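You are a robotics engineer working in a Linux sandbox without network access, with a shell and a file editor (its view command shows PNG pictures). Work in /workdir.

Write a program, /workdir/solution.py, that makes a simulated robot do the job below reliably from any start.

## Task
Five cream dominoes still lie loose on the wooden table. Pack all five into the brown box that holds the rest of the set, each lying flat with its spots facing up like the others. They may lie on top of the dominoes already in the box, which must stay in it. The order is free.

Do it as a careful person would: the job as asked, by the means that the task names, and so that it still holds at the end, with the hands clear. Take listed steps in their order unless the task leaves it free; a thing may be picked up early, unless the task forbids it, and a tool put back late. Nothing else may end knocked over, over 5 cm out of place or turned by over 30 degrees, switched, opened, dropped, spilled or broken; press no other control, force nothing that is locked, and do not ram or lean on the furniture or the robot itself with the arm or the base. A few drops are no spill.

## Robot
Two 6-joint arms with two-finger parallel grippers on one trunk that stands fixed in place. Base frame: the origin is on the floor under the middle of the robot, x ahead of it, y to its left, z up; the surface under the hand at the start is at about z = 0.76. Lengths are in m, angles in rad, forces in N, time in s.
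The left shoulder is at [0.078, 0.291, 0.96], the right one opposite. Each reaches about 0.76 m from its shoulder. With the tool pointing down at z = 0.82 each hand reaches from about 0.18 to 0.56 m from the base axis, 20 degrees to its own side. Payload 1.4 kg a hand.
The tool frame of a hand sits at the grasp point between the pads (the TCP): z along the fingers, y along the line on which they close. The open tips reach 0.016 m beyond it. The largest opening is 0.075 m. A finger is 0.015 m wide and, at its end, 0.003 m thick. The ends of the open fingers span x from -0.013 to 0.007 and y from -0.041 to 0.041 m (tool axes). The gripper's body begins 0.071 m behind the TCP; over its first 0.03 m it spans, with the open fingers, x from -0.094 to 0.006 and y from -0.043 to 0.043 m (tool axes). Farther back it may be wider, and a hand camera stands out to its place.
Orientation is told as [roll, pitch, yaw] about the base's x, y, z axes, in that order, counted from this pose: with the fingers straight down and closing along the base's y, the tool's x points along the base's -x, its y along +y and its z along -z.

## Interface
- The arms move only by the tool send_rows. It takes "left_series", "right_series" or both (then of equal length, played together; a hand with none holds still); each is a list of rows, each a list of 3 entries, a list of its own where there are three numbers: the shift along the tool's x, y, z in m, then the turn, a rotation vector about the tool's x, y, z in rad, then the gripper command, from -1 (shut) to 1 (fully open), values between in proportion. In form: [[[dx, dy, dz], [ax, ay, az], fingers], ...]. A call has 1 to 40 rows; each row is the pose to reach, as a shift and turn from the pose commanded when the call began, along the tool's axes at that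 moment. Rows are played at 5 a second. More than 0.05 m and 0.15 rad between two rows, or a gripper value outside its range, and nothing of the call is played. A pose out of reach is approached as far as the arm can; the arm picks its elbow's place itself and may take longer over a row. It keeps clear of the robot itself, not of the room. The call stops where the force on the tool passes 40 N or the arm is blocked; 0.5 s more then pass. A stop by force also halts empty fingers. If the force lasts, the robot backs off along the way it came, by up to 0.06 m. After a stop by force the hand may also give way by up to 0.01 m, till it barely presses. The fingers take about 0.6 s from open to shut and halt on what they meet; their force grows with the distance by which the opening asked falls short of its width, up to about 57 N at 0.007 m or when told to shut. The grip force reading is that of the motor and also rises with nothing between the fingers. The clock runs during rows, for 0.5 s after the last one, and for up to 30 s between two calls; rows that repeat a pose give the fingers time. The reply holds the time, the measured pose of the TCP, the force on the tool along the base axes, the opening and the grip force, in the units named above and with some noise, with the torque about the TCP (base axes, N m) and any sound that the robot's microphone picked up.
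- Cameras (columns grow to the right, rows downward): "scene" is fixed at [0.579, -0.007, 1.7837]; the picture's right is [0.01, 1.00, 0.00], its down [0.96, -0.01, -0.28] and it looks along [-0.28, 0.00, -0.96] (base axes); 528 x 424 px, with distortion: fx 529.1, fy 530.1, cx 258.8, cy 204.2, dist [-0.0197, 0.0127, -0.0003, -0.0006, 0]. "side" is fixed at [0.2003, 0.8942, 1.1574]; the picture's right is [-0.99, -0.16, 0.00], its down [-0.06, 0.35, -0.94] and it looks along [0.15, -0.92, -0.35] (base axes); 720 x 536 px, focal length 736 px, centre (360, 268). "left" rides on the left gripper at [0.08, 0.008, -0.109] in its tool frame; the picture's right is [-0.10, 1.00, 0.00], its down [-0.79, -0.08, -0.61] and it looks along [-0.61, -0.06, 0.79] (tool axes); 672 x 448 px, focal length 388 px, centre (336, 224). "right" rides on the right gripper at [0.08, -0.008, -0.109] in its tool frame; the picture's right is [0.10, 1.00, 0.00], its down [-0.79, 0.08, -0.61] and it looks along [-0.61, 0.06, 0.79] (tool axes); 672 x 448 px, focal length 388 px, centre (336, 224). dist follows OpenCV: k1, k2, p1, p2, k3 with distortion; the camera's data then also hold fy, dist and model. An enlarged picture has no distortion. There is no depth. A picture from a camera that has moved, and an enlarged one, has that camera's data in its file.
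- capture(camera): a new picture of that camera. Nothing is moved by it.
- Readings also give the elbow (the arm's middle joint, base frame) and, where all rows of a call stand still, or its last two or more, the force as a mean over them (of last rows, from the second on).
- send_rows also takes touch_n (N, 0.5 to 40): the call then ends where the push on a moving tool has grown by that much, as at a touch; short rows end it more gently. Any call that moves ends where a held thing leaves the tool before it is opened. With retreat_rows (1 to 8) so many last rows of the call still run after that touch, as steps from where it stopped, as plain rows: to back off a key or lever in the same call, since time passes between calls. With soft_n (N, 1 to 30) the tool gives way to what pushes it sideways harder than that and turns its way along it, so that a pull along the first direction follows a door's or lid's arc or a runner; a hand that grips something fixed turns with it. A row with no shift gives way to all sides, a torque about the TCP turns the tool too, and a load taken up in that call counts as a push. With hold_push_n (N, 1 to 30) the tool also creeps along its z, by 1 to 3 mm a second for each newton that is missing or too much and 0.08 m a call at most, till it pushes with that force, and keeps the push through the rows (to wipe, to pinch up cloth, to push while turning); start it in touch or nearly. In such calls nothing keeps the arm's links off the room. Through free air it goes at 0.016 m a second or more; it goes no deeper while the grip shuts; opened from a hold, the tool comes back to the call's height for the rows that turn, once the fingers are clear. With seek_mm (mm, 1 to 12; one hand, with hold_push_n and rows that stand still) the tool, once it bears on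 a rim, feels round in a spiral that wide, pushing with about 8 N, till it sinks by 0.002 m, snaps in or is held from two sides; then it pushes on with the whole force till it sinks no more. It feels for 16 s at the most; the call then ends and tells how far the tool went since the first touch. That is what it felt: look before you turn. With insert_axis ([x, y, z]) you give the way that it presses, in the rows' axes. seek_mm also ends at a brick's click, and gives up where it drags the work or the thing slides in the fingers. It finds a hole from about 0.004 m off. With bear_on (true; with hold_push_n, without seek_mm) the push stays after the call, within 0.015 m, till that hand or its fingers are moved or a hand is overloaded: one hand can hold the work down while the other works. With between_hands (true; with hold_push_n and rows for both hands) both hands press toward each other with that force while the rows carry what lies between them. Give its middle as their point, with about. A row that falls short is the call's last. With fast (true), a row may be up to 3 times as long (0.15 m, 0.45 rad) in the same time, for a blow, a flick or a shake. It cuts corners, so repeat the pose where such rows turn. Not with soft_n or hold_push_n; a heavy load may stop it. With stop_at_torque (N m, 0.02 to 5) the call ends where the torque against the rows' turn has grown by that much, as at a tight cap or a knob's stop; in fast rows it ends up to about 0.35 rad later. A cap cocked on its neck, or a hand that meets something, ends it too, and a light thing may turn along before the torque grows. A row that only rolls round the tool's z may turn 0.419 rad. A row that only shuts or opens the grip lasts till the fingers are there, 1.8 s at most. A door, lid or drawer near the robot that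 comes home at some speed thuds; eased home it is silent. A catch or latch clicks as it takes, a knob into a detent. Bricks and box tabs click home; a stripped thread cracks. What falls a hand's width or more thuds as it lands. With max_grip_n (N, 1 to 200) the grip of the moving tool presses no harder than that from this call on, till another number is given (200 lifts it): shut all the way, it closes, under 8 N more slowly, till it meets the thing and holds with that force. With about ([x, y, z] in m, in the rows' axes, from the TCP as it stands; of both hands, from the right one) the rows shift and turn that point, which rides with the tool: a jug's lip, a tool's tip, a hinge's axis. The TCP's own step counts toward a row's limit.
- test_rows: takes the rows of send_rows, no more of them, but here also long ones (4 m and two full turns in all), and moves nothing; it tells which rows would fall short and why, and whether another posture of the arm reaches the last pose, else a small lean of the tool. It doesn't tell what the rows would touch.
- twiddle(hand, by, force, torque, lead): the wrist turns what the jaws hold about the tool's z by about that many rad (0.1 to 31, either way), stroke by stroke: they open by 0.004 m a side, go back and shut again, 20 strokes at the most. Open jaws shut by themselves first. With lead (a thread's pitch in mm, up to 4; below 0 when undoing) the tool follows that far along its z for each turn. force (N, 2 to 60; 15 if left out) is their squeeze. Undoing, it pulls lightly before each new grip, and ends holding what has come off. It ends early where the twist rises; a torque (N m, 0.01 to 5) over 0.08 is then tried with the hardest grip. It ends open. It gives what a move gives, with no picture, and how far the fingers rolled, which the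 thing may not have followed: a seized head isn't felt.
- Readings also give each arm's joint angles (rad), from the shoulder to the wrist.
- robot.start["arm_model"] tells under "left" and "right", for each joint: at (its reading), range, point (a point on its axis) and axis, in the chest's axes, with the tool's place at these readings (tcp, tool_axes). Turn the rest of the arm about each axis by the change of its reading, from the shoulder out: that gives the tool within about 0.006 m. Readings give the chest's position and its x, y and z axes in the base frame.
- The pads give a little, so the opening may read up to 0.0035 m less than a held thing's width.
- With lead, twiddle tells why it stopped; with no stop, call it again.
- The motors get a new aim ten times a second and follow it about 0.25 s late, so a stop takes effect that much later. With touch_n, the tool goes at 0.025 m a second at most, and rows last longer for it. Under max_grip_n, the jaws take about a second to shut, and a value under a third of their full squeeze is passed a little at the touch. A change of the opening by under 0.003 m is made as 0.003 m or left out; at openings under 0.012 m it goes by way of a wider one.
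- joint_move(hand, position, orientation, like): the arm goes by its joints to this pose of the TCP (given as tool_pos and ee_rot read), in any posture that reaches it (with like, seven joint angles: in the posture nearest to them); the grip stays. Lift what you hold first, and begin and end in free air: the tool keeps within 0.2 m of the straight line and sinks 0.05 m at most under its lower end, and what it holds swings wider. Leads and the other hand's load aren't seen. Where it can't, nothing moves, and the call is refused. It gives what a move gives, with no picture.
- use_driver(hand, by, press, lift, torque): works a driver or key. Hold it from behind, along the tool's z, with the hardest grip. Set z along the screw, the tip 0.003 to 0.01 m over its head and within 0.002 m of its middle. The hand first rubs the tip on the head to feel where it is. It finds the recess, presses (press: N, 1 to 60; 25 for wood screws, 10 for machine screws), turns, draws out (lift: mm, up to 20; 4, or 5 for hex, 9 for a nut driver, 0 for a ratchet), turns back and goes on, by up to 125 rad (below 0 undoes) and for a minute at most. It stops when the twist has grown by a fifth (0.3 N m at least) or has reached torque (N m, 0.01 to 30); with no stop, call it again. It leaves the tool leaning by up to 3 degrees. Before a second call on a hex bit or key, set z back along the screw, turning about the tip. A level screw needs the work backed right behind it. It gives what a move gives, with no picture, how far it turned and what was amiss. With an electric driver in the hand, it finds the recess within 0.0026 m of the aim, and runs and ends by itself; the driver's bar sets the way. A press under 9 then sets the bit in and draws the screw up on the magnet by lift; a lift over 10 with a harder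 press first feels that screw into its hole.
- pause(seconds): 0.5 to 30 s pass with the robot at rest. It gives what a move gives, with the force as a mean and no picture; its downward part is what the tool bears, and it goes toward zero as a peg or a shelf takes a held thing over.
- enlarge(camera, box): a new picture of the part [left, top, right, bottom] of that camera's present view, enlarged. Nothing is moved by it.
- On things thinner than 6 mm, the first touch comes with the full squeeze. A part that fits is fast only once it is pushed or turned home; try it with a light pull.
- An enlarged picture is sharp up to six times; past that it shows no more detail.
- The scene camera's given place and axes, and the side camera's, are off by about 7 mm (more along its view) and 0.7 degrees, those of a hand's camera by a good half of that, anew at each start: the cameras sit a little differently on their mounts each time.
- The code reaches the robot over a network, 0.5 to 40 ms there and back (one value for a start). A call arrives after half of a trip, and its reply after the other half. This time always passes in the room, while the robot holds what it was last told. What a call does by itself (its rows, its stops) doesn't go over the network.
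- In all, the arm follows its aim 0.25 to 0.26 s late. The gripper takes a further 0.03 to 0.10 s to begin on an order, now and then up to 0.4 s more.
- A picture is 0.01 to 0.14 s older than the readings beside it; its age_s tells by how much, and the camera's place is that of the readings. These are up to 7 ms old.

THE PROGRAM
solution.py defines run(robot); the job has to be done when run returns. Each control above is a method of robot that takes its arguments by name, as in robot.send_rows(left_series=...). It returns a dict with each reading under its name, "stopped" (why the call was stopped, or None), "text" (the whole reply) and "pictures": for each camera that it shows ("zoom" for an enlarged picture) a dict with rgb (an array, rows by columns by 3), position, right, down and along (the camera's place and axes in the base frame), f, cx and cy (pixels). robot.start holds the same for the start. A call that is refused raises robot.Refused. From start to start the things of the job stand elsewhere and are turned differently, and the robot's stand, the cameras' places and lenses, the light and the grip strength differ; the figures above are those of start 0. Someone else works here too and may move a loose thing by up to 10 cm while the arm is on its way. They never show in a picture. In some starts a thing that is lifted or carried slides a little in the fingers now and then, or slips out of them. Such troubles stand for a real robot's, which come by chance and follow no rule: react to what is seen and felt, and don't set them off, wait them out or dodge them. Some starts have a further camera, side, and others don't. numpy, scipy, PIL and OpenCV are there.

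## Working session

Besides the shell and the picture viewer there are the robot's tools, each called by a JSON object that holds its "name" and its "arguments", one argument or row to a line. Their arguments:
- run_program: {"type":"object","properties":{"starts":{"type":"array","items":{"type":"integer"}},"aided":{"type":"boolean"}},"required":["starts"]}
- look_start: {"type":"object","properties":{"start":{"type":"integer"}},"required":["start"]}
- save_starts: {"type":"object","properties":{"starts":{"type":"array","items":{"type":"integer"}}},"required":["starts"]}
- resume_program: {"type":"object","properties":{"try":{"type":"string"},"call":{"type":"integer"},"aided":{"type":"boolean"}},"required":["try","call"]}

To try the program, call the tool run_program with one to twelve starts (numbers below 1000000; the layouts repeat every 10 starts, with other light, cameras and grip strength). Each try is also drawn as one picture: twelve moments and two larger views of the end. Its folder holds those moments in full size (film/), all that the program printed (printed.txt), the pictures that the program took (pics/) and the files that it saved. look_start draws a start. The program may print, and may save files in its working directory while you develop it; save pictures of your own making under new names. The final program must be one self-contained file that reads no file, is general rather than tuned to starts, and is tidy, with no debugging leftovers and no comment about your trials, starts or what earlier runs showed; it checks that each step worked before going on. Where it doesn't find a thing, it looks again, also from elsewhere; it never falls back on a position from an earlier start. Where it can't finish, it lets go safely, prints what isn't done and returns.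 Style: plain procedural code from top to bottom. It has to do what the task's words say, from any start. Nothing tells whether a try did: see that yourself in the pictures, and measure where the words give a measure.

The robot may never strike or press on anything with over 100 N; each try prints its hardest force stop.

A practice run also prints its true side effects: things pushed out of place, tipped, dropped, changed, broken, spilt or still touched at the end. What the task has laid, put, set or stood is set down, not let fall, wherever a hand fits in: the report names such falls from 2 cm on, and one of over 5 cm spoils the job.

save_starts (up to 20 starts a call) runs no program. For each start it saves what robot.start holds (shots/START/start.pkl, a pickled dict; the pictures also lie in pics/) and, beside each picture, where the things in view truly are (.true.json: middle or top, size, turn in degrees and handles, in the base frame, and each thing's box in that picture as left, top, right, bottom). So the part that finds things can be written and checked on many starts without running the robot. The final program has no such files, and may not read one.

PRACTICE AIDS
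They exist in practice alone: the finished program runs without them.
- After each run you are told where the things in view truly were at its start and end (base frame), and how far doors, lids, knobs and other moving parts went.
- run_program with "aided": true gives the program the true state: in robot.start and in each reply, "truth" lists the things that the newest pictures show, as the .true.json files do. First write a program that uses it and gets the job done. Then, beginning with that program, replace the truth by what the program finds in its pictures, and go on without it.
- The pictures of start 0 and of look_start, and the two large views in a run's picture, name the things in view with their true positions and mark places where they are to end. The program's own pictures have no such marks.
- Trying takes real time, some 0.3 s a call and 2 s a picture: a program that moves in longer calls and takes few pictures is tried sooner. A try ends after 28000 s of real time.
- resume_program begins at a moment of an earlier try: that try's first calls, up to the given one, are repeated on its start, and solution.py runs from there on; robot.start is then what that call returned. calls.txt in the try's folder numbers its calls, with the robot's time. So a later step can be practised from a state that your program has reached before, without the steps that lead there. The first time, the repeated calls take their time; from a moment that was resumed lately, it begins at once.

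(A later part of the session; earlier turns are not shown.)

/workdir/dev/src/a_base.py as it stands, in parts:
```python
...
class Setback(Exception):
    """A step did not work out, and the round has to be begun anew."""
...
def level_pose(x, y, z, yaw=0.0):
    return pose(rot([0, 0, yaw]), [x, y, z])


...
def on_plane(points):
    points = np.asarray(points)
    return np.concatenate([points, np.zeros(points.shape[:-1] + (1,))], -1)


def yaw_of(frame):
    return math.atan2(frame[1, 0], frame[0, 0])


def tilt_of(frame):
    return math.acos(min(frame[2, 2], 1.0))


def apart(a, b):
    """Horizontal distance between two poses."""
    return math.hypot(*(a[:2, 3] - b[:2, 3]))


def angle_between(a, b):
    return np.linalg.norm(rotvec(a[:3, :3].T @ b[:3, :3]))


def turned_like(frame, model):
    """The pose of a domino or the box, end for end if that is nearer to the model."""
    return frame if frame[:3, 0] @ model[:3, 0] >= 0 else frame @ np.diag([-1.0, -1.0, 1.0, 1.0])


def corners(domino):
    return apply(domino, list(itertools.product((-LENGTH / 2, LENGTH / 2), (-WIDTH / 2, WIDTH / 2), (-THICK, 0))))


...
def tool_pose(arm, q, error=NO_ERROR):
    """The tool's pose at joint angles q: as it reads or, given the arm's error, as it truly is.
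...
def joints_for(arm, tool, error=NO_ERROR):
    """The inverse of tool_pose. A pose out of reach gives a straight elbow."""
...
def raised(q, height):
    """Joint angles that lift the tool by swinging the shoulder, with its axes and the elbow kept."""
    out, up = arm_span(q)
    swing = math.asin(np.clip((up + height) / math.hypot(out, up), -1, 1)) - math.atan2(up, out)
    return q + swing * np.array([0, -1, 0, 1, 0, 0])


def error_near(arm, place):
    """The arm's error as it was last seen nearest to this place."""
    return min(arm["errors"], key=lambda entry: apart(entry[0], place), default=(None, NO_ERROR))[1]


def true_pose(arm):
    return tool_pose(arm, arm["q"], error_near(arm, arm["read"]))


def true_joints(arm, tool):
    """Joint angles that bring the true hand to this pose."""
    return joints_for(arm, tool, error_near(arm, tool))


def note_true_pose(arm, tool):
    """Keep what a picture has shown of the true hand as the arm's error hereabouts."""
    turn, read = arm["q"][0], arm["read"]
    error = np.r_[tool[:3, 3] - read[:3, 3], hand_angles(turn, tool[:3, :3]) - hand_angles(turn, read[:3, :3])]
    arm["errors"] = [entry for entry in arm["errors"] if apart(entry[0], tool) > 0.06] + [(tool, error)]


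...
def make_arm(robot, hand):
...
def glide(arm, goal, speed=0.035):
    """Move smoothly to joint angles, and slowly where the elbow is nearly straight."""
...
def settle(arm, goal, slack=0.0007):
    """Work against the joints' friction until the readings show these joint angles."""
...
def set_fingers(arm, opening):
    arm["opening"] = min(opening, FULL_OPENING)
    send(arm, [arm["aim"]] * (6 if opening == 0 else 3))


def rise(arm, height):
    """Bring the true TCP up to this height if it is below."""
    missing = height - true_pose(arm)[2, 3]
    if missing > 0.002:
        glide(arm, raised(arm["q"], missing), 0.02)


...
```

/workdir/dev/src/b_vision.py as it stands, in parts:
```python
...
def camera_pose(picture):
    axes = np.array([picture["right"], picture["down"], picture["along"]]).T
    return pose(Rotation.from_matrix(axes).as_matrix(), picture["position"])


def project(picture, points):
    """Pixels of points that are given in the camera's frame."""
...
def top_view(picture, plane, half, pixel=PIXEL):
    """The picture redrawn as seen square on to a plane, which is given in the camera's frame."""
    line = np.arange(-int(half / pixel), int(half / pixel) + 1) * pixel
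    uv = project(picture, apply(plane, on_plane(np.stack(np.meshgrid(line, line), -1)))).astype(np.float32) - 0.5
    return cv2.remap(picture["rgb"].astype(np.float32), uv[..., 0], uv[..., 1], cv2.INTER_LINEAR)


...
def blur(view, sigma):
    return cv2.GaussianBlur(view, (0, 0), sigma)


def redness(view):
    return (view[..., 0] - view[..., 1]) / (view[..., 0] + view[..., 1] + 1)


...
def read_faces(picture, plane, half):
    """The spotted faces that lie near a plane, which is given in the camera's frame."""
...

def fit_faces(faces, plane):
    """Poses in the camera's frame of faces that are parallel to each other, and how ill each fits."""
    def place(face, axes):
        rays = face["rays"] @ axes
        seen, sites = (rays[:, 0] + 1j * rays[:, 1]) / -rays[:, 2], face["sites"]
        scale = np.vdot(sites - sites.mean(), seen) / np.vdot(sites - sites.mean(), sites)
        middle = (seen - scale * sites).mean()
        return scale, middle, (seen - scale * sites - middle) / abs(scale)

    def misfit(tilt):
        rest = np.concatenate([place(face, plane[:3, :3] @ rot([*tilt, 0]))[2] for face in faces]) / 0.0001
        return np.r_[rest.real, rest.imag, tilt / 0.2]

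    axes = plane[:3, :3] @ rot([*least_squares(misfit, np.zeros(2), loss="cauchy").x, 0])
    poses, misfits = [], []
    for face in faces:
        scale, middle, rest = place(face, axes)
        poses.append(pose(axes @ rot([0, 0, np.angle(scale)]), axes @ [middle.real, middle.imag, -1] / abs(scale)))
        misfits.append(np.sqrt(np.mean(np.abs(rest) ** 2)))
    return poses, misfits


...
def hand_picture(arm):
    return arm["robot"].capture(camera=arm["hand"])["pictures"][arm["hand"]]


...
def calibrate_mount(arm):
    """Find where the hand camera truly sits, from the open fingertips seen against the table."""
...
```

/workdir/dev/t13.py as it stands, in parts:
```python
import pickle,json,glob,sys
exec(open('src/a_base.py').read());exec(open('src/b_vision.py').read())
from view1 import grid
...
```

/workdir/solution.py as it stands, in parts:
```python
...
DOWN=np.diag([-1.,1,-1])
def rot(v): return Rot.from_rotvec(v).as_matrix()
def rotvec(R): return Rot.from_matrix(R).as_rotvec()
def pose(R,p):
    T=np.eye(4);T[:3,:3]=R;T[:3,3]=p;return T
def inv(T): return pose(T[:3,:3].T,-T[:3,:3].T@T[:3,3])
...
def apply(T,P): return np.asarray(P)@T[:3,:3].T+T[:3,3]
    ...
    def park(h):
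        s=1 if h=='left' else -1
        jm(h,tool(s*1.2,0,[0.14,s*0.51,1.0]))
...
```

View /workdir/dev/a.png

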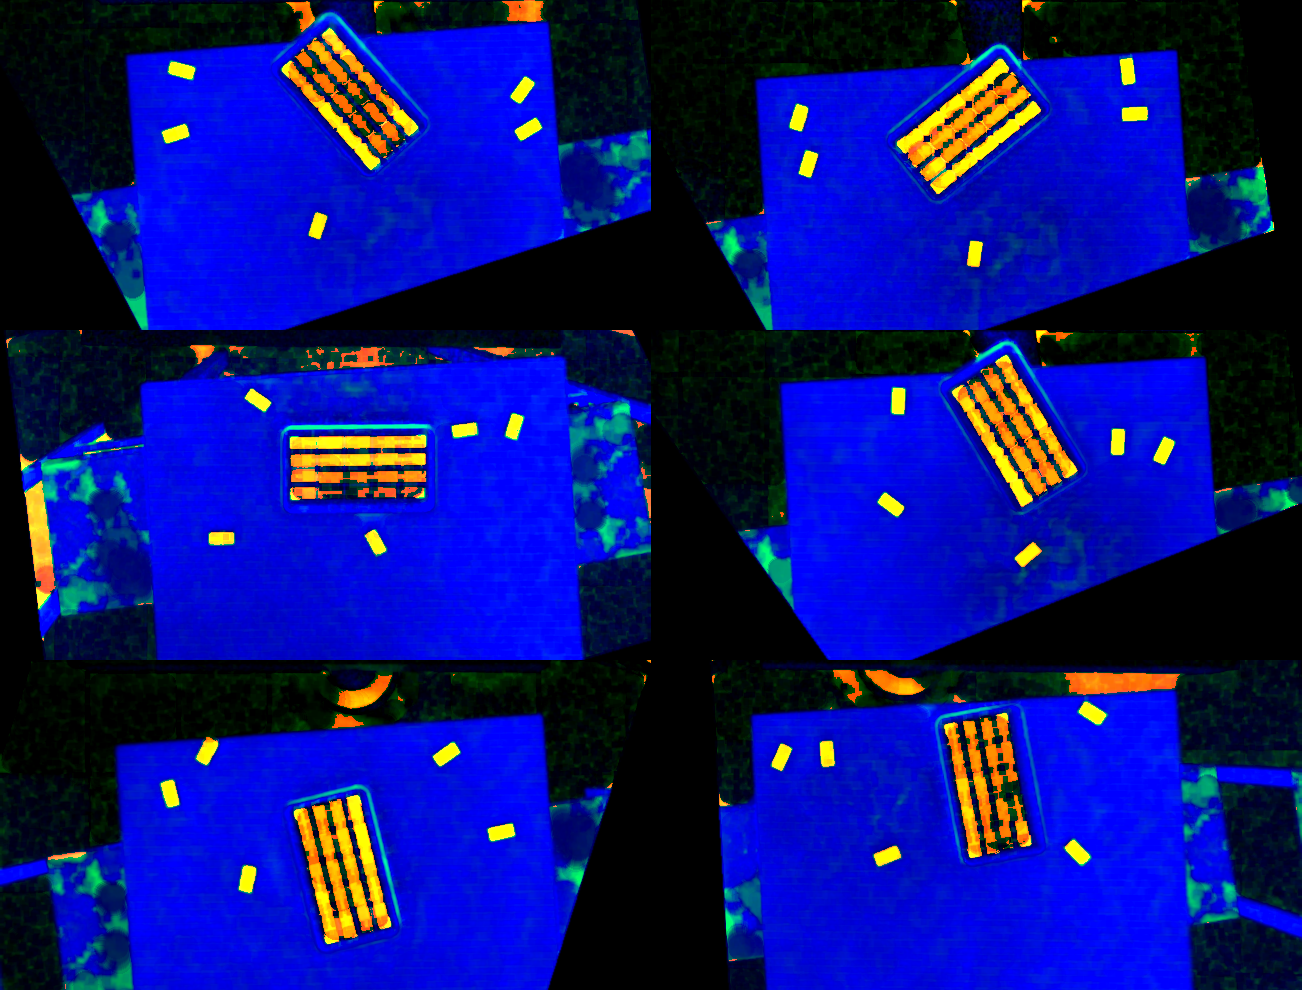

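```bash
cd /workdir/dev/src; cat > c_survey.py <<'E'


# ---------------------------------------------------------------- surveying the table

def pale_mask(view, pixel):
    """Where a top view is cream and lighter than its surroundings, and how dark the spots in it are."""
    light = np.log(blur(view[..., 1:].mean(2), 0.7) + 10)
    filled = cv2.morphologyEx(light, cv2.MORPH_CLOSE, np.ones((int(0.004 / pixel) * 2 + 1,) * 2))
    disc = cv2.getStructuringElement(cv2.MORPH_ELLIPSE, (int(0.024 / pixel) * 2 + 1,) * 2)
    return (cv2.morphologyEx(filled, cv2.MORPH_TOPHAT, disc) > 0.2) & (blur(redness(view), 0.7) < 0.07), filled - light


def pale_patches(view, pixel):
    """Middle, yaw and sides of the cream patches that lie on the wood in a top view."""
    labels, count = ndimage.label(ndimage.binary_opening(pale_mask(view, pixel)[0], iterations=round(0.002 / pixel)))
    wood, patches = blur(redness(view), 1.0) > 0.07, []
    for label in range(1, count + 1):
        patch = labels == label
        if not 2e-4 < patch.sum() * pixel ** 2 < 4e-3:
            continue
        distance = ndimage.distance_transform_edt(~patch) * pixel
        if wood[(distance > 0.005) & (distance < 0.015)].mean() > 0.4:
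            middle, sides, angle = cv2.minAreaRect(cv2.findNonZero(patch.astype(np.uint8)))
            yaw = math.radians(angle if sides[0] > sides[1] else angle + 90)
            patches.append((level_pose(*(np.array(middle) - (len(view) - 1) / 2) * pixel, 0, yaw),
                            (np.sort(sides)[::-1] + 1) * pixel))
    return patches


def close_view(robot, overview, place, half):
    """An enlarged scene picture of the square around a place, and that place in the camera's frame."""
    square = apply(inv(camera_pose(overview)) @ place, on_plane(list(itertools.product((-half, half), repeat=2))))
    pixels, (rows, columns) = project(overview, square), overview["rgb"].shape[:2]
    low = np.clip(pixels.min(0), 0, [columns - 30, rows - 30])
    high = np.clip(pixels.max(0), low + 30, [columns, rows])
    picture = robot.enlarge(camera="scene", box=np.r_[low, high].astype(int).tolist())["pictures"]["zoom"]
    return picture, inv(camera_pose(picture)) @ place


def faces_around(picture, plane, half):
    """The faces in a fixed camera's picture, taken to lie in the given plane."""
    faces = read_faces(picture, plane, half)
    for face in faces:
        face["pose"] = camera_pose(picture) @ face["pose"]
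    return faces


def box_around(faces):
    """The pose of the box, from the rows of faces that fill it evenly."""
    yaws = np.array([yaw_of(face["pose"]) for face in faces])
    agree = np.abs(np.sin(yaws[:, None] - yaws)) < 0.08
    in_rows = agree[agree.sum(1).argmax()]
    axes = rot([0, 0, np.angle(np.exp(2j * yaws[in_rows]).sum()) / 2])
    places = np.array([face["pose"][:3, 3] for face in faces])[in_rows] @ axes
    for axis, span in enumerate(2 * BOX_INSIDE - [LENGTH, WIDTH]):
        offsets = places[:, axis] - places[:, axis, None]
        windows = (offsets >= 0) & (offsets < span)
        places = places[windows[windows.sum(1).argmax()]]
    if len(places) < 7:
        return None
    return pose(axes, axes @ [*(places.min(0) + places.max(0))[:2] / 2, LAYER])


def in_box(world, place, margin=0.0):
    return (np.abs(apply(inv(world["box"]), place[:3, 3])[:2]) < BOX_INSIDE + margin).all()


def survey_box(robot, world, overview, place):
    """Renew the box's pose and the map of the faces in it. Heights come from the hand cameras."""
    for _ in range(3):
        faces = faces_around(*close_view(robot, overview, place, 0.19), 0.19)
        rows = [face for face in faces if face["whole"] and face["name"] not in world["ours"]]
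        box = box_around(rows) if rows else None
        if box is None:
            continue
        if apart(box, place) < 0.04:
            break
        place = level_pose(*box[:3, 3])
    else:
        raise Setback("the box is not to be seen")
    if world["box"] is not None:
        box = turned_like(box, world["box"])
        for known in world["faces"].values():
            known["pose"] = box @ inv(world["box"]) @ known["pose"]
    world["box"] = box
    for face in faces:
        known = world["faces"].get(face["name"])
        if face["whole"] and in_box(world, face["pose"]) and (known is None or apart(known["pose"], face["pose"]) > 0.006):
            world["faces"][face["name"]] = {"name": face["name"], "pose": face["pose"], "checked": False}


def survey(robot, world):
    """Find the box and the loose dominoes with the scene camera."""
    overview = robot.capture(camera="scene")["pictures"]["scene"]
    middle, pixel = level_pose(0.45, 0, TABLE + THICK), 0.002
    view = top_view(overview, inv(camera_pose(overview)) @ middle, 0.66, pixel)
    pale, spots = pale_mask(view, pixel)
    densest = cv2.minMaxLoc(blur(ndimage.binary_closing(pale, iterations=3) * spots, 0.05 / pixel))[3]
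    survey_box(robot, world, overview,
               middle @ level_pose(*(np.array(densest) - (len(view) - 1) / 2) * pixel, LAYER - TABLE - THICK))
    earlier, world["loose"] = world["loose"], []
    for patch, _ in pale_patches(view, pixel):
        place = middle @ patch
        if in_box(world, place, 0.003) or place[0, 3] > 0.9:
            continue
        same = [domino for domino in earlier if domino["name"] and apart(domino["pose"], place) < 0.003
                and abs(math.sin(yaw_of(domino["pose"]) - yaw_of(place))) < 0.08]
        for domino in same or identify(*close_view(robot, overview, place, 0.07)):
            if not in_box(world, domino["pose"]) and all(apart(domino["pose"], other["pose"]) > 0.01 for other in world["loose"]):
                world["loose"].append(domino)


def identify(picture, plane):
    """The dominoes in the middle of an enlarged picture. One whose spots don't show has no name."""
    place = camera_pose(picture) @ plane
    faces = [face for face in faces_around(picture, plane, 0.07) if apart(face["pose"], place) < 0.04]
    if faces:
        return [{"name": face["name"] if face["whole"] else None, "pose": face["pose"]} for face in faces]
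    return [{"name": None, "pose": place @ patch} for patch, sides in pale_patches(top_view(picture, plane, 0.07, 0.001), 0.001)
            if math.hypot(*patch[:2, 3]) < 0.02 and abs(sides[0] - LENGTH) < 0.009 and sides[1] < WIDTH + 0.009]


# ---------------------------------------------------------------- looking with the hand

def look_at(arm, domino, search):
    """Find a domino with the hand camera. Returns whether it has been moved.

    A small difference from where it should show is the arm's error; a large one is the domino's.
    """
    tool = true_pose(arm)
    camera = tool @ arm["mount"]
    plane = inv(camera) @ domino["pose"]
    faces = [face for face in read_faces(hand_picture(arm), plane, search + 0.04) if len(face["sites"]) >= 5]
    for face in faces:
        face["pose"] = turned_like(camera @ fit_faces([face], plane)[0][0], domino["pose"])
    faces = [face for face in faces if face["name"] == domino["name"] or apart(face["pose"], domino["pose"]) < 0.025]
    if not faces:
        raise Setback("the domino is not where it was")
    face = min(faces, key=lambda face: apart(face["pose"], domino["pose"]))
    if face["whole"] and len(face["sites"]) > sum(domino["name"] or ()):
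        domino["name"] = face["name"]
    seen = face["pose"]
    moved = apart(seen, domino["pose"]) > min(search, 0.025) or abs(yaw_of(inv(domino["pose"]) @ seen)) > 0.15
    if moved:
        domino["pose"] = level_pose(*seen[:2, 3], TABLE + THICK, yaw_of(seen))
    note_true_pose(arm, domino["pose"] @ inv(seen) @ tool)
    return moved


def look_at_held(arm, picture, load):
    """Renew the pose of the held domino in the tool's frame. Returns whether its face was seen."""
    for swing in (0, 0.35, -0.35):
        plane = inv(arm["mount"]) @ pose(rot([0, swing, 0]) @ load["pose"][:3, :3], load["pose"][:3, 3])
        for face in read_faces(picture, plane, 0.05):
            seen = turned_like(arm["mount"] @ fit_faces([face], plane)[0][0], load["pose"])
            shift = np.linalg.norm(seen[:3, 3] - load["pose"][:3, 3])
            if face["name"] == load["name"] and shift < 0.04:
                load["pose"] = seen
                return True
    return False


def look_in_box(arm, world, picture, place, held=None):
    """Find the true hand from the faces in the box around a place, and note how those lie."""
    tool = true_pose(arm)
    plane = inv(tool @ arm["mount"]) @ level_pose(*place[:2, 3], LAYER)
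    faces = [face for face in read_faces(picture, plane, 0.13) if face["whole"] and face["name"] != held]
    rows = [face for face in faces if face["name"] in world["faces"] and face["name"] not in world["ours"]]
    if len(rows) < 3:
        raise Setback("too little of the box shows")
    upright = arm["mount"] @ fit_faces(rows, plane)[0][0]
    normal = tool[:3, :3] @ upright[:3, 2]
    tool = pose(Rotation.align_vectors([0, 0, 1], normal)[0].as_matrix() @ tool[:3, :3], tool[:3, 3])
    poses, misfits = fit_faces(faces, pose(arm["mount"][:3, :3].T @ upright[:3, :3], plane[:3, 3]), tilt_known=True)
    for face, seen, misfit in zip(faces, poses, misfits):
        face.update(pose=tool @ arm["mount"] @ seen, misfit=misfit)

    mapped = [world["faces"][face["name"]]["pose"] for face in rows]
    turn = np.median([yaw_of(inv(turned_like(face["pose"], known)) @ known) for face, known in zip(rows, mapped)])
    shifts = np.array([known[:2, 3] - (rot([0, 0, turn]) @ face["pose"][:3, 3])[:2] for face, known in zip(rows, mapped)])
    agree = np.linalg.norm(shifts - np.median(shifts, 0), axis=1) < 0.006
    if agree.sum() < 3:
        raise Setback("the faces in the box don't match the map")
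    heights = np.sort([face["pose"][2, 3] for face, good in zip(rows, agree) if good])
    top = np.median(heights[np.abs(heights - heights[-2]) < 0.004])
    correction = level_pose(*np.median(shifts[agree], 0), LAYER - top, turn)
    note_true_pose(arm, correction @ tool)

    for face in faces:
        seen = correction @ face["pose"]
        if face["name"] in world["ours"]:
            alone = correction @ tool @ arm["mount"] @ fit_faces([face], plane)[0][0]
            seen = alone if tilt_of(alone) > 0.06 else seen
        elif face["misfit"] > 0.0003:
            continue
        if in_box(world, seen, BOX_WALL):
            world["faces"][face["name"]] = {"name": face["name"], "pose": seen, "checked": True}
E
python3 - <<'E'
s=open('b_vision.py').read()
s=s.replace('def fit_faces(faces, plane):','def fit_faces(faces, plane, tilt_known=False):')
s=s.replace('''    axes = plane[:3, :3] @ rot([*least_squares(misfit, np.zeros(2), loss="cauchy").x, 0])
''','''    axes = plane[:3, :3]
    if not tilt_known:
        axes = axes @ rot([*least_squares(misfit, np.zeros(2), loss="cauchy").x, 0])
''')
open('b_vision.py','w').write(s)
E
cat > d_plan.py <<'E'


# ---------------------------------------------------------------- planning

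def hand_points(arm, opening):
    """Points on the outside of the fingers, the gripper's body and the camera, in the tool's frame."""
    points = []
    for back in (0, 0.005, 0.01, 0.017, 0.025, 0.035, 0.045, 0.058, 0.075):
        front = -0.007 - 0.85 * back - 1.4 * max(back - 0.058, 0)
        inner, outer = opening / 2, opening / 2 + 0.003 + 0.25 * back
        points += itertools.product(np.linspace(front, 0.007, 2 + int((0.007 - front) / 0.009)),
                                    (-outer, -inner, inner, outer), [TIP[2] - back])
    side = 0.053 + 0.16 * opening
    points += itertools.product(np.linspace(-0.097, 0.015, 8), np.linspace(-side, side, 9), (-0.062, -0.1))
    camera = itertools.product((-0.016, 0, 0.016), (-0.016, 0, 0.016), (-0.028, -0.012, 0.003))
    return np.vstack([points, apply(arm["mount"], list(camera))])


def outline(domino):
    """Points round the upper and lower edges of a domino."""
    return apply(domino, list(itertools.product(np.linspace(-LENGTH / 2, LENGTH / 2, 7),
                                                np.linspace(-WIDTH / 2, WIDTH / 2, 4), (-THICK, 0))))


def obstacles(world, but=None):
    """Blocks for the hand to keep off, as inverse poses and half sizes."""
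    blocks = [(level_pose(0, 0, 0.8), [0.17, 0.44, 0.07])]
    outside, height = BOX_INSIDE + BOX_WALL, (RIM - TABLE) / 2
    for side in (-1, 1):
        middle = side * (BOX_INSIDE + BOX_WALL / 2)
        blocks.append((world["box"] @ level_pose(middle[0], 0, RIM - LAYER - height), [BOX_WALL / 2, outside[1], height]))
        blocks.append((world["box"] @ level_pose(0, middle[1], RIM - LAYER - height), [outside[0], BOX_WALL / 2, height]))
    packed = [face for name, face in world["faces"].items() if name in world["ours"]]
    for domino in world["loose"] + packed:
        if domino is not but:
            blocks.append((domino["pose"] @ level_pose(0, 0, -THICK / 2), [LENGTH / 2, WIDTH / 2, THICK / 2]))
    return np.array([inv(frame) for frame, _ in blocks]), np.array([half for _, half in blocks])


def clearance(points, blocks):
    frames, halves = blocks
    local = points @ frames[:, :3, :3].transpose(0, 2, 1) + frames[:, None, :3, 3]
    return math.sqrt((np.maximum(np.abs(local) - halves[:, None], 0) ** 2).sum(2).min())


def strain(arm, tool):
    """The cost of holding the true hand at this pose and above it; infinite where it can't be done."""
    cost = 0
    for q in (joints_for(arm, tool), true_joints(arm, tool)):
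        if any((p < LOWEST).any() or (p > HIGHEST).any() for p in (q, raised(q, HOVER))):
            return math.inf
        cost += 20 * max(0.7 - q[2], 0) ** 2 + 2 * max(abs(q[5]) - 1.4, 0) + 0.1 * abs(q[5]) + 0.3 * abs(q[4])
    camera = (tool @ arm["mount"])[:2, 3]
    return cost if math.hypot(*camera - arm["base"][:2]) > 0.14 else math.inf


def tightness(arm, tool, points, blocks):
    """The cost of bringing these points of the hand down to this pose among the blocks."""
    q = joints_for(arm, tool)
    swept = np.vstack([apply(tool_pose(arm, raised(q, height)), points) for height in (0, 0.012, 0.03)])
    room = clearance(swept, blocks)
    return 4 * max(1 - room / 0.013, 0) ** 2 if room > 0.003 else math.inf


def free_slots(world, checked_only):
    """Places for a domino on the top layer, with their costs, the cheapest first."""
    cells = [face["pose"] for name, face in world["faces"].items() if name not in world["ours"]
             and abs(face["pose"][2, 3] - LAYER) < 0.004 and (face["checked"] or not checked_only)]
    taken = [face["pose"] for name, face in world["faces"].items() if name in world["ours"] and face["pose"][2, 3] > LAYER + 0.004]
    roomy = [cell for cell in cells if all(apart(cell, other) > 0.058 for other in taken)]
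    options = [(0, cell[:2, 3], 0) for cell in cells]
    for a, b in itertools.combinations(cells, 2):
        along, across = np.abs((inv(a) @ b)[:2, 3])
        if along < LENGTH + 0.01 and across < 0.006:
            options.append((1, (a + b)[:2, 3] / 2, 0))
        elif along < 0.006 and across < WIDTH + 0.013:
            options.append((3, (a + b)[:2, 3] / 2, math.pi / 2))
    slots = []
    for cost, middle, turn in options:
        slot = level_pose(*middle, LAYER + THICK, yaw_of(world["box"]) + turn)
        if all(apart(slot, other) > WIDTH for other in taken):
            cost += 0.1 * (TO_PACK - 1 - len(taken)) * sum(apart(slot, cell) < 0.058 for cell in roomy)
            slots += [(cost, slot), (cost, slot @ level_pose(0, 0, 0, math.pi))]
    return sorted(slots, key=lambda entry: entry[0])


def laying_pose(held, width, slot, tip):
    """The tool pose that sets a held domino on a slot, tipped about the closing line if need be."""
    axes = slot[:3, :3] @ held[:3, :3].T @ rot([0, tip, 0])
    tool = pose(axes, slot[:3, 3] - axes @ held[:3, 3])
    fingertips = list(itertools.product((-TIP[0], TIP[0]), (-width / 2, width / 2), [TIP[2]]))
    tool[2, 3] += slot[2, 3] - THICK - apply(tool, np.vstack([corners(held), fingertips]))[:, 2].min()
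    return tool


def plan_laying(arm, held, width, slots, blocks, limit=math.inf):
    """The cheapest way to lay a held domino on one of the slots, if one costs less than the limit."""
    shapes = [(cost, gap, np.vstack([hand_points(arm, width + gap), outline(held)])) for cost, gap in ((0, 0.016), (0.5, 0.008))]
    best = None
    for tip_cost, tip in ((0, 0), (2, 0.12), (2, -0.12), (5, 0.25), (5, -0.25)):
        for slot_cost, slot in slots:
            if tip_cost + slot_cost >= limit:
                break
            tool = laying_pose(held, width, slot, tip)
            reach_cost = tip_cost + slot_cost + strain(arm, tool)
            for gap_cost, gap, points in shapes:
                if reach_cost + gap_cost < limit:
                    cost = reach_cost + gap_cost + tightness(arm, tool, points, blocks)
                    if cost < limit:
                        limit, best = cost, {"cost": cost, "slot": slot, "tip": tip, "gap": gap, "tool": tool}
    return best


def grasps():
    """Tool poses in a domino's frame, with their costs and the width between the pads."""
    for quarter, pitch in itertools.product(range(4), np.radians(np.arange(0, 41, 5))):
        turn = level_pose(0, 0, 0, quarter * math.pi / 2)
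        axes = rot([0, -pitch, 0]) @ DOWN
        for shift in (0,) if quarter % 2 else (0, -0.01, 0.013):
            grasp = turn @ pose(axes, [shift - 0.005, 0, TIP_GAP - THICK] - axes @ TIP)
            yield 1.5 * (quarter % 2) + 80 * abs(shift) + 2 * pitch + 4 * pitch ** 2, grasp, LENGTH if quarter % 2 else WIDTH


def past_trouble(world, arm, tool):
    """The cost of trying again what has gone wrong before."""
    return sum(1 + 3 * (hand == arm["hand"] and angle_between(tried, tool) < 0.15)
               for hand, tried in world["trouble"] if apart(tried, tool) < 0.03)


def plan_packing(arms, world, dominoes, checked_only):
    """The cheapest choice of arm, domino, grasp and slot, or None."""
    slots, options = free_slots(world, checked_only), []
    for arm, domino in itertools.product(arms, dominoes):
        if apart(domino["pose"], level_pose(*arm["base"])) < 0.72:
            for cost, grasp, width in grasps():
                tool = domino["pose"] @ grasp
                options.append((cost + strain(arm, tool) + past_trouble(world, arm, tool), arm, domino, grasp, width))
    best, limit = None, math.inf
    for cost, arm, domino, grasp, width in sorted(options, key=lambda option: option[0]):
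        if not slots or cost + slots[0][0] >= limit:
            break
        blocks, tool = obstacles(world, domino), domino["pose"] @ grasp
        room_cost, opening = min((extra + tightness(arm, tool, hand_points(arm, width + gap), blocks), width + gap)
                                 for extra, gap in ((0, 0.024), (1, 0.012)))
        cost += room_cost
        laying = plan_laying(arm, inv(grasp), width, slots, blocks, limit - cost) if cost < limit else None
        if laying:
            limit = cost + laying["cost"]
            best = {"cost": limit, "arm": arm, "domino": domino, "grasp": grasp, "width": width, "opening": opening, "laying": laying}
    return best
E
cat > e_job.py <<'E'


# ---------------------------------------------------------------- the steps of a round

def steer(arm, target, height, look, slack):
    """Bring the true hand to a height above a pose, by moving and looking in turn.

    target gives that pose, which a look may change; slack is how far off the hand may stay.
    """
    for attempt in range(5):
        goal = raised(true_joints(arm, target()), height)
        glide(arm, goal, 0.012)
        settle(arm, goal, 0.6 * slack)
        look()
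        wanted = tool_pose(arm, raised(true_joints(arm, target()), height))
        allowed = slack * (1 + 0.3 * attempt)
        if (abs(wanted[2, 3] - arm["read"][2, 3]) < allowed and apart(wanted, arm["read"]) < 2 * allowed
                and angle_between(wanted, arm["read"]) < 22 * allowed):
            return
    raise Setback("the hand does not get to where it should")


def hover_over_domino(arm, world, domino):
    """Go above the domino until the grasp that suits what the hand sees is close at hand."""
    for attempt in range(5):
        job = plan_packing([arm], world, [domino], True)
        if job is None:
            raise Setback("no grasp suits the domino from here")
        tool = domino["pose"] @ job["grasp"]
        goal = raised(true_joints(arm, tool), HOVER)
        there = tool_pose(arm, goal)
        if attempt and apart(there, arm["read"]) < 0.03 and angle_between(there, arm["read"]) < 0.2:
            return job
        world["trying"] = (arm["hand"], tool)
        glide(arm, goal)
        look_at(arm, domino, 0.11)
    raise Setback("no grasp settles")


def take(arm, job):
    """Close in on the domino, grip it and lift it. Returns it with its pose in the tool's frame."""
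    domino = job["domino"]

    def look():
        if look_at(arm, domino, 0.015):
            raise Setback("the domino has been moved")

    arm["opening"] = min(job["opening"], FULL_OPENING)
    steer(arm, lambda: domino["pose"] @ job["grasp"], 0.025, look, 0.003)
    steer(arm, lambda: domino["pose"] @ job["grasp"], 0, look, 0.0012)
    load = {"name": domino["name"], "pose": inv(true_pose(arm)) @ domino["pose"], "width": job["width"]}
    set_fingers(arm, 0)
    check_grip(arm, load)
    return load


def check_grip(arm, load):
    if not -0.005 < arm["width"] - load["width"] < 0.003:
        raise Setback("the domino is not between the fingers")


def carry_height(arm, load):
    """How far the hand has to rise for the held domino to clear the box's rim."""
    return CARRY - min(corners(true_pose(arm) @ load["pose"])[:, 2].min(), apply(true_pose(arm), TIP)[2])


def lay(arm, world, load, domino):
    """Carry the held domino to the box and set it down on the top layer."""
    goal = raised(arm["q"], carry_height(arm, load))
    glide(arm, goal, 0.012)
    settle(arm, goal, 0.003)
    look_at_held(arm, hand_picture(arm), load)
    laying = None

    def target():
        return laying_pose(load["pose"], load["width"], laying["slot"], laying["tip"])

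    def look():
        picture = hand_picture(arm)
        check_grip(arm, load)
        look_at_held(arm, picture, load)
        look_in_box(arm, world, picture, laying["slot"], load["name"])

    for _ in range(4):
        laying = plan_laying(arm, load["pose"], load["width"], free_slots(world, True), obstacles(world, domino))
        if laying is None:
            raise Setback("no place in the box suits this grip")
        goal = raised(true_joints(arm, target()), CARRY - LAYER)
        if apart(tool_pose(arm, goal), arm["read"]) < 0.015 and angle_between(tool_pose(arm, goal), arm["read"]) < 0.15:
            break
        glide(arm, goal, 0.03)
        look()
    steer(arm, target, 0.008, look, 0.002)
    steer(arm, target, 0.0005, look, 0.0012)
    set_fingers(arm, load["width"] + laying["gap"])
    return laying["slot"]


def is_packed(world, name):
    """Whether a hand camera has seen this domino lie flat, spots up, inside the box."""
    face = world["faces"].get(name)
    return bool(face and face["checked"] and tilt_of(face["pose"]) < 0.07 and face["pose"][2, 3] < RIM + 0.004
                and all(in_box(world, level_pose(*corner), 0.003) for corner in corners(face["pose"])))


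def pack_one(world, job):
    arm, domino = job["arm"], job["domino"]
    world["trying"] = (arm["hand"], domino["pose"] @ job["grasp"])
    glide(arm, raised(true_joints(arm, job["laying"]["tool"]), HOVER))
    look_in_box(arm, world, hand_picture(arm), job["laying"]["slot"])
    load = take(arm, hover_over_domino(arm, world, domino))
    world["ours"].add(load["name"])
    slot = lay(arm, world, load, domino)
    glide(arm, raised(arm["q"], 0.045), 0.01)
    set_fingers(arm, FULL_OPENING)
    look_in_box(arm, world, hand_picture(arm), slot)
    if not is_packed(world, load["name"]):
        raise Setback("the domino does not show flat in the box")


def let_go(arm):
    """Open the fingers a little and rise."""
    if arm["opening"] == 0:
        set_fingers(arm, max(arm["width"], WIDTH) + 0.01)
    rise(arm, RIM + HOVER)


def run(robot):
    arms = [make_arm(robot, hand) for hand in ("left", "right")]
    world = {"box": None, "faces": {}, "loose": [], "ours": set(), "trouble": [], "trying": None}
    for arm in arms:
        calibrate_mount(arm)
        park(arm)
    for _ in range(10):
        survey(robot, world)
        job = plan_packing(arms, world, world["loose"], False)
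        if job is None:
            break
        try:
            pack_one(world, job)
        except Setback as setback:
            print("Setback:", setback)
            world["trouble"].append(world["trying"])
            let_go(job["arm"])
        park(job["arm"])
    packed = sum(is_packed(world, name) for name in world["ours"])
    print("All five dominoes are packed." if packed >= TO_PACK else f"Not done: only {packed} of {TO_PACK} dominoes are seen packed.")
E
cat > z_debug.py <<'E'


# ======== development tracing (not part of the final program) ========
import functools, pickle, time, traceback
np.set_printoptions(precision=1, suppress=True, linewidth=200)
_LOG = []; _S = {"t": 0, "truth": {}}
class _Proxy:
    def __init__(s, r): s._r = r; s.start = r.start; s.Refused = r.Refused
    def __getattr__(s, n):
        f = getattr(s._r, n)
        def g(**k):
            try: rep = f(**k)
            except s.Refused as e:
                print("   REFUSED", n, e); _LOG.append((n, k, str(e))); raise
            _LOG.append((n, k, rep)); _S["t"] = rep.get("time", _S["t"])
            for t in rep.get("truth") or []: _S["truth"][t["name"]] = t
            if rep.get("stopped"): print("   STOPPED", rep["stopped"])
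            return rep
        return g
def _p(*a): print("[%5.1f #%d]" % (_S["t"], len(_LOG)), *a)
def _d(T): return "(%.0f %.0f %.1f y%.0f t%.1f)" % (*T[:3, 3] * 1000, math.degrees(yaw_of(T)), math.degrees(tilt_of(T)))
def _e(arm): e = error_near(arm, arm["read"]); return "err %s %s bend %.2f" % (e[:3] * 1000, np.degrees(e[3:]), arm["q"][2])
def _trace(name, show):
    if name not in globals(): return
    f = globals()[name]
    @functools.wraps(f)
    def g(*a, **k):
        t0 = time.process_time(); n0 = len(_LOG); r = f(*a, **k); _S["n"] = len(_LOG) - n0; _S["cpu"] = time.process_time() - t0
        m = show(r, *a, **k)
        if m: _p(name, m)
        return r
    globals()[name] = g
def _lay(l): return l and "slot %s tip %.2f gap %.3f c%.1f" % (_d(l["slot"]), l["tip"], l["gap"], l["cost"])
_trace("calibrate_mount", lambda r, arm: "%s %s calls %d" % (arm["hand"], arm["mount"][:3, 3] * 1000, _S["n"]))
_trace("survey", lambda r, robot, w: "box %s faces %d loose %s" % (_d(w["box"]), len(w["faces"]), [(d["name"], _d(d["pose"])) for d in w["loose"]]))
_trace("plan_packing", lambda j, *a, **k: "none" if not j else "%s %s c%.1f w%.3f open %.3f pitch %.0f grasp %s %s cpu %.1f" % (j["arm"]["hand"], j["domino"]["name"], j["cost"], j["width"], j["opening"], 180 - math.degrees(tilt_of(j["grasp"])), _d(j["grasp"]), _lay(j["laying"]), _S["cpu"]))
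_trace("look_at", lambda r, arm, d, *a, **k: "%s moved=%s %s tool-in-dom %s %s" % (d["name"], r, _d(d["pose"]), apply(inv(d["pose"]) @ true_pose(arm), TIP) * 1000, _e(arm)))
_trace("look_at_held", lambda r, arm, p, l: "%s %s %s w%.4f" % (r, l["pose"][:3, 3] * 1000, np.degrees(rotvec(DOWN @ l["pose"][:3, :3])), arm["width"]))
_trace("look_in_box", lambda r, arm, w, *a, **k: "%s tipz %.1f checked %d ours %s" % (_e(arm), apply(true_pose(arm), TIP)[2] * 1000, sum(f["checked"] for f in w["faces"].values()), [_d(f["pose"]) for n, f in w["faces"].items() if n in w["ours"]][-1:]))
_trace("settle", lambda r, arm, goal, *a: _S["n"] and "n=%d miss %s" % (_S["n"], (arm["read"] - tool_pose(arm, goal))[:3, 3] * 1000))
_run = run
def run(robot):
    try: _run(_Proxy(robot))
    except Exception: traceback.print_exc(); print(traceback.format_exc())
    _p("end")
    pickle.dump((robot.start, _LOG), open("log.pkl", "wb"))
E
cat > ../build.sh <<'E'
#!/bin/bash
cd /workdir/dev/src
cat [a-y]_*.py > ../main.py
if [ "$1" = final ]; then cp ../main.py /workdir/solution.py; else cat ../main.py z_debug.py > /workdir/solution.py; fi
python3 -c "import ast;ast.parse(open('/workdir/solution.py').read())" && wc -l /workdir/solution.py
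E
chmod +x ../build.sh; cp /workdir/solution.py ../old_experiment.py; ../build.sh
cat > ../t14.py <<'E'
import pickle,time,sys
from main import *
np.set_printoptions(precision=3,suppress=True,linewidth=200)
class R:
    def __init__(s,n):
        s.L=pickle.load(open(f'../runs/003_start{n}/log.pkl','rb'));s.start=s.L[0][1];s.k=0
    def capture(s,camera): return [r for n,r,k in s.L if n=='scene'][0]
    def enlarge(s,camera,box):
        s.k+=1
        if s.k==1: return [r for n,r,k in s.L if n=='scenebox'][0]
        return {'pictures':{'zoom':s.capture('scene')['pictures']['scene']}}
for n in range(10):
    r=R(n);arms=[make_arm(r,h) for h in('left','right')]
    w={"box": None, "faces": {}, "loose": [], "ours": set(), "trouble": [], "trying": None}
    t=time.time();survey(r,w);print(n,w['box'][:2,3],round(math.degrees(yaw_of(w['box']))),len(w['faces']),len(w['loose']),'%.1f s'%(time.time()-t))
    for d in w['loose']:
        t=time.time();j=plan_packing(arms,w,[d],False)
        print('   ',d['name'],d['pose'][:2,3],j and (j['arm']['hand'],round(j['cost'],1),j['width'],round(180-math.degrees(tilt_of(j['grasp']))),round(j['laying']['cost'],1),'bend %.2f'%joints_for(j['arm'],d['pose']@j['grasp'])[2]),'%.1f s'%(time.time()-t))
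E
cd ..; python3 t14.py
```

```text
1040 /workdir/solution.py
0 [0.357 0.032] -81 20 5 1.0 s
    (9, 9) [ 0.278 -0.303] ('right', np.float64(2.0), 0.025, 0, np.float64(1.8), 'bend 2.26') 0.0 s
    (9, 6) [ 0.506 -0.162] ('right', np.float64(1.9), 0.025, 0, np.float64(1.8), 'bend 0.69') 0.0 s
    (6, 3) [0.523 0.131] ('left', np.float64(2.3), 0.025, 10, np.float64(1.7), 'bend 0.78') 0.0 s
    (8, 1) [0.34  0.235] ('left', np.float64(2.6), 0.025, 5, np.float64(1.8), 'bend 1.99') 0.1 s
    (8, 3) [0.403 0.368] ('left', np.float64(2.0), 0.025, 0, np.float64(1.8), 'bend 1.60') 0.0 s
1 [0.339 0.05 ] 42 20 5 1.3 s
    (6, 6) [ 0.406 -0.3  ] ('right', np.float64(2.1), 0.025, 0, np.float64(1.8), 'bend 1.66') 0.1 s
    None [ 0.279 -0.289] ('right', np.float64(2.1), 0.025, 0, np.float64(1.8), 'bend 2.24') 0.0 s
    (6, 3) [ 0.59  -0.015] ('left', np.float64(5.3), 0.025, 35, np.float64(2.2), 'bend 0.63') 0.0 s
    (8, 1) [0.318 0.395] ('left', np.float64(2.0), 0.025, 0, np.float64(1.8), 'bend 1.95') 0.0 s
    (8, 3) [0.397 0.407] ('left', np.float64(2.1), 0.025, 0, np.float64(1.8), 'bend 1.64') 0.0 s
2 [0.402 0.078] -89 20 5 0.8 s
    None [ 0.315 -0.283] ('right', np.float64(2.0), 0.025, 0, np.float64(1.8), 'bend 2.05') 0.0 s
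    (9, 6) [ 0.576 -0.119] ('right', np.float64(4.7), 0.05, 20, np.float64(1.9), 'bend 0.67') 0.0 s
    (6, 3) [0.569 0.082] ('left', np.float64(4.9), 0.05, 20, np.float64(1.8), 'bend 0.60') 0.0 s
    (8, 3) [0.502 0.27 ] ('left', np.float64(3.4), 0.05, 0, np.float64(1.7), 'bend 0.98') 0.1 s
    (8, 1) [0.315 0.424] ('left', np.float64(1.9), 0.025, 0, np.float64(1.7), 'bend 1.90') 0.0 s
3 [ 0.396 -0.013] -51 19 5 1.1 s
    (9, 9) [ 0.374 -0.356] ('right', np.float64(1.5), 0.025, 0, np.float64(1.5), 'bend 1.66') 0.0 s
    (9, 6) [ 0.466 -0.337] ('right', np.float64(1.5), 0.025, 0, np.float64(1.5), 'bend 1.12') 0.0 s
    (6, 3) [ 0.647 -0.003] None 0.0 s
    None [0.281 0.303] ('left', np.float64(1.8), 0.025, 0, np.float64(1.7), 'bend 2.12') 0.0 s
    (8, 3) [0.366 0.317] ('left', np.float64(2.0), 0.025, 0, np.float64(1.7), 'bend 1.92') 0.1 s
4 [0.399 0.055] 57 20 5 0.8 s
    None [ 0.541 -0.269] ('right', np.float64(2.0), 0.025, 5, np.float64(1.7), 'bend 0.67') 0.0 s
    None [ 0.398 -0.183] ('right', np.float64(1.8), 0.025, 0, np.float64(1.7), 'bend 1.51') 0.0 s
    (6, 3) [ 0.628 -0.122] ('right', np.float64(4.6), 0.025, 35, np.float64(1.7), 'bend 0.80') 0.1 s
    (8, 3) [0.438 0.319] ('left', np.float64(2.0), 0.025, 0, np.float64(1.8), 'bend 1.46') 0.0 s
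    (8, 1) [0.338 0.374] ('left', np.float64(2.0), 0.025, 0, np.float64(1.8), 'bend 1.89') 0.0 s
5 [0.409 0.064] -89 12 5 1.4 s
    (8, 6) [ 0.556 -0.208] ('right', np.float64(2.0), 0.025, 5, np.float64(1.1), 'bend 0.60') 0.0 s
    (9, 9) [ 0.28  -0.135] ('right', np.float64(1.1), 0.025, 0, np.float64(1.0), 'bend 1.88') 0.0 s
    (6, 3) [0.564 0.101] ('left', np.float64(3.2), 0.025, 25, np.float64(1.1), 'bend 0.70') 0.0 s
    (8, 1) [0.34  0.279] ('left', np.float64(1.5), 0.025, 5, np.float64(1.0), 'bend 2.03') 0.0 s
    None [0.332 0.379] ('left', np.float64(1.3), 0.025, 5, np.float64(1.0), 'bend 1.95') 0.0 s
6 [ 0.437 -0.012] 73 13 5 1.2 s
    None [ 0.275 -0.278] ('right', np.float64(1.5), 0.025, 0, np.float64(1.3), 'bend 2.25') 0.0 s
    None [ 0.443 -0.277] ('right', np.float64(1.4), 0.025, 0, np.float64(1.3), 'bend 1.31') 0.0 s
    (6, 3) [ 0.605 -0.079] ('right', np.float64(3.3), 0.025, 30, np.float64(1.1), 'bend 0.71') 0.0 s
    (8, 3) [0.495 0.263] ('left', np.float64(1.1), 0.025, 0, np.float64(1.0), 'bend 0.90') 0.0 s
    (8, 1) [0.271 0.338] ('left', np.float64(2.1), 0.025, 0, np.float64(1.0), 'bend 2.09') 0.0 s
7 [0.345 0.077] 31 15 5 1.1 s
    None [ 0.488 -0.172] ('right', np.float64(1.4), 0.025, 0, np.float64(1.3), 'bend 0.87') 0.0 s
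    (9, 8) [ 0.28  -0.157] ('right', np.float64(1.4), 0.025, 0, np.float64(1.3), 'bend 1.97') 0.0 s
    (6, 3) [0.588 0.103] ('left', np.float64(3.9), 0.025, 25, np.float64(2.0), 'bend 0.66') 0.0 s
    (8, 3) [0.362 0.283] ('left', np.float64(1.5), 0.025, 0, np.float64(1.5), 'bend 1.74') 0.0 s
    (8, 1) [0.38  0.376] ('left', np.float64(1.6), 0.025, 0, np.float64(1.5), 'bend 1.65') 0.0 s
8 [0.555 0.036] 14 18 5 0.9 s
    None [ 0.406 -0.311] ('right', np.float64(2.4), 0.025, 10, np.float64(1.9), 'bend 1.74') 0.1 s
    None [ 0.321 -0.236] ('right', np.float64(2.5), 0.025, 10, np.float64(1.9), 'bend 2.10') 0.1 s
    None [ 0.577 -0.156] ('right', np.float64(3.3), 0.025, 20, np.float64(1.9), 'bend 0.75') 0.0 s
    None [0.327 0.243] ('left', np.float64(2.2), 0.025, 0, np.float64(2.1), 'bend 1.93') 0.0 s
    None [0.484 0.353] ('left', np.float64(2.3), 0.025, 0, np.float64(2.1), 'bend 1.26') 0.0 s
9 [0.389 0.018] 11 20 5 0.9 s
    (9, 9) [ 0.333 -0.39 ] ('right', np.float64(1.8), 0.025, 0, np.float64(1.8), 'bend 1.81') 0.0 s
    None [ 0.326 -0.298] ('right', np.float64(1.8), 0.025, 0, np.float64(1.8), 'bend 1.91') 0.0 s
    (6, 3) [ 0.532 -0.178] ('right', np.float64(2.0), 0.025, 0, np.float64(1.8), 'bend 0.77') 0.0 s
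    None [0.523 0.202] ('left', np.float64(2.0), 0.025, 0, np.float64(1.8), 'bend 0.72') 0.0 s
    None [0.245 0.234] ('left', np.float64(3.1), 0.025, 0, np.float64(1.8), 'bend 2.32') 0.1 s
```

{"name": "run_program", "arguments": {
  "starts": [0],
  "aided": true
}}

```text
start 0: the program ran to its end; ended at 405 s after 242 calls; force stops 0; side effects: eight three domino was let fall 3 cm into its place; picture: runs/007_start0/film.png
truly, at the start (base frame, m): double nine domino middle [0.292, -0.307, 0.765], turned -77.0 degrees; domino box top [0.369, 0.031, 0.764], turned -80.0 degrees; nine six domino middle [0.521, -0.163, 0.765], turned -122.0 degrees; six three domino middle [0.536, 0.132, 0.765], turned 149.0 degrees; eight three domino middle [0.413, 0.37, 0.765], turned -47.0 degrees; eight one domino middle [0.351, 0.235, 0.765], turned 89.0 degrees; nine seven domino middle [0.337, -0.084, 0.779], turned -80.0 degrees; nine four domino middle [0.371, -0.078, 0.779], turned -80.0 degrees; double seven domino middle [0.337, -0.084, 0.769], turned -80.0 degrees; seven two domino middle [0.328, -0.031, 0.779], turned -80.0 degrees; eight six domino middle [0.37, -0.079, 0.769], turned -80.0 degrees; six five domino middle [0.362, -0.025, 0.779], turned -80.0 degrees; nine eight domino middle [0.328, -0.03, 0.769], turned -80.0 degrees; eight blank domino middle [0.404, -0.072, 0.769], turned -80.0 degrees; nine five domino middle [0.361, -0.025, 0.769], turned -80.0 degrees; double three domino middle [0.395, -0.019, 0.779], turned -80.0 degrees
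truly, at the end (base frame, m): double nine domino middle [0.387, 0.028, 0.789], turned 100.0 degrees; domino box top [0.369, 0.031, 0.764], turned -80.0 degrees; nine six domino middle [0.391, -0.028, 0.789], turned -80.0 degrees; six three domino middle [0.342, 0.084, 0.789], turned 101.0 degrees; eight three domino middle [0.363, 0.145, 0.789], turned -76.0 degrees; eight one domino middle [0.351, 0.235, 0.765], turned 89.0 degrees
sp (-1 0 8.0 y-0 t180.0) slot (288 129 794.0 y100 t0.0) tip 0.00 gap 0.008 c1.3 cpu 0.2
[324.6 #199] look_in_box err [-5.5  1.8 -1.2] [ 0.6  2.3 -5.4] bend 1.82 tipz 865.6 checked 24 ours ['(329 85 793.8 y-80 t0.0)']
[324.6 #199] plan_packing left (8, 1) c4.6 w0.025 open 0.049 pitch 0 grasp (-1 0 8.0 y-0 t180.0) slot (288 129 794.0 y100 t0.0) tip 0.00 gap 0.008 c1.3 cpu 0.1
[335.2 #202] look_at (8, 1) moved=False (340 235 770.0 y-92 t0.0) tool-in-dom [  7.1 -37.2  70.9] err [-14.8  -4.3  -2. ] [-0.2  2.4 -5.6] bend 2.04
[335.2 #202] plan_packing left (8, 1) c4.6 w0.025 open 0.049 pitch 0 grasp (-1 0 8.0 y-0 t180.0) slot (288 129 794.0 y100 t0.0) tip 0.00 gap 0.008 c1.3 cpu 0.1
[338.0 #204] look_at (8, 1) moved=False (340 235 770.0 y-92 t0.0) tool-in-dom [ 3.1 -4.7 19.3] err [-15.2  -3.5  -0.9] [-0.4  2.1 -5.7] bend 1.99
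[342.6 #208] settle n=3 miss [-0.2 -0.  -0.3]
Setback: the domino is not where it was
[349.4 #216] survey box (356 31 784.0 y-80 t0.0) faces 24 loose [(None, '(156 83 770.0 y-90 t0.0)'), ((8, 1), '(340 235 770.0 y-92 t0.0)')]
[349.4 #216] plan_packing left (8, 1) c6.7 w0.025 open 0.049 pitch 10 grasp (1 -0 8.9 y-0 t170.0) slot (323 -83 794.0 y100 t0.0) tip 0.00 gap 0.008 c1.3 cpu 0.4
[360.2 #219] look_in_box err [-6.2  3.3 -4.9] [ 1.2  2.5 -5.4] bend 0.98 tipz 865.5 checked 24 ours ['(329 85 793.8 y-80 t0.0)']
[360.2 #219] plan_packing left (8, 1) c6.7 w0.025 open 0.049 pitch 10 grasp (1 -0 8.9 y-0 t170.0) slot (323 -83 794.0 y100 t0.0) tip 0.00 gap 0.008 c1.3 cpu 0.2
[370.9 #222] look_at (8, 1) moved=False (340 235 770.0 y-92 t0.0) tool-in-dom [  2.  -29.8  72.9] err [-14.8  -4.1  -0.8] [-0.5  2.1 -5.8] bend 1.96
[370.9 #222] plan_packing left (8, 1) c6.7 w0.025 open 0.049 pitch 10 grasp (1 -0 8.9 y-0 t170.0) slot (323 -83 794.0 y100 t0.0) tip 0.00 gap 0.008 c1.3 cpu 0.2
[375.6 #225] settle n=2 miss [ 0.5 -0.3  0.9]
[375.6 #226] look_at (8, 1) moved=False (340 235 770.0 y-92 t0.0) tool-in-dom [ 2.7 -6.1 18.4] err [-14.4  -2.2  -0.3] [-0.4  2.  -5.7] bend 1.96
[378.3 #228] settle n=1 miss [ 0.7 -0.1 -0.1]
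Setback: the domino is not where it was
[385.1 #236] survey box (356 31 784.0 y-80 t0.0) faces 24 loose [(None, '(156 84 770.0 y90 t0.0)'), ((8, 1), '(340 235 770.0 y-92 t0.0)')]
[385.1 #236] plan_packing left (8, 1) c7.9 w0.025 open 0.049 pitch 25 grasp (-6 0 9.2 y180 t155.0) slot (323 -83 794.0 y-80 t0.0) tip 0.00 gap 0.008 c1.4 cpu 0.4
Setback: too little of the box shows
Not done: only 4 of 5 dominoes are seen packed.
[405.4 #242] end
```

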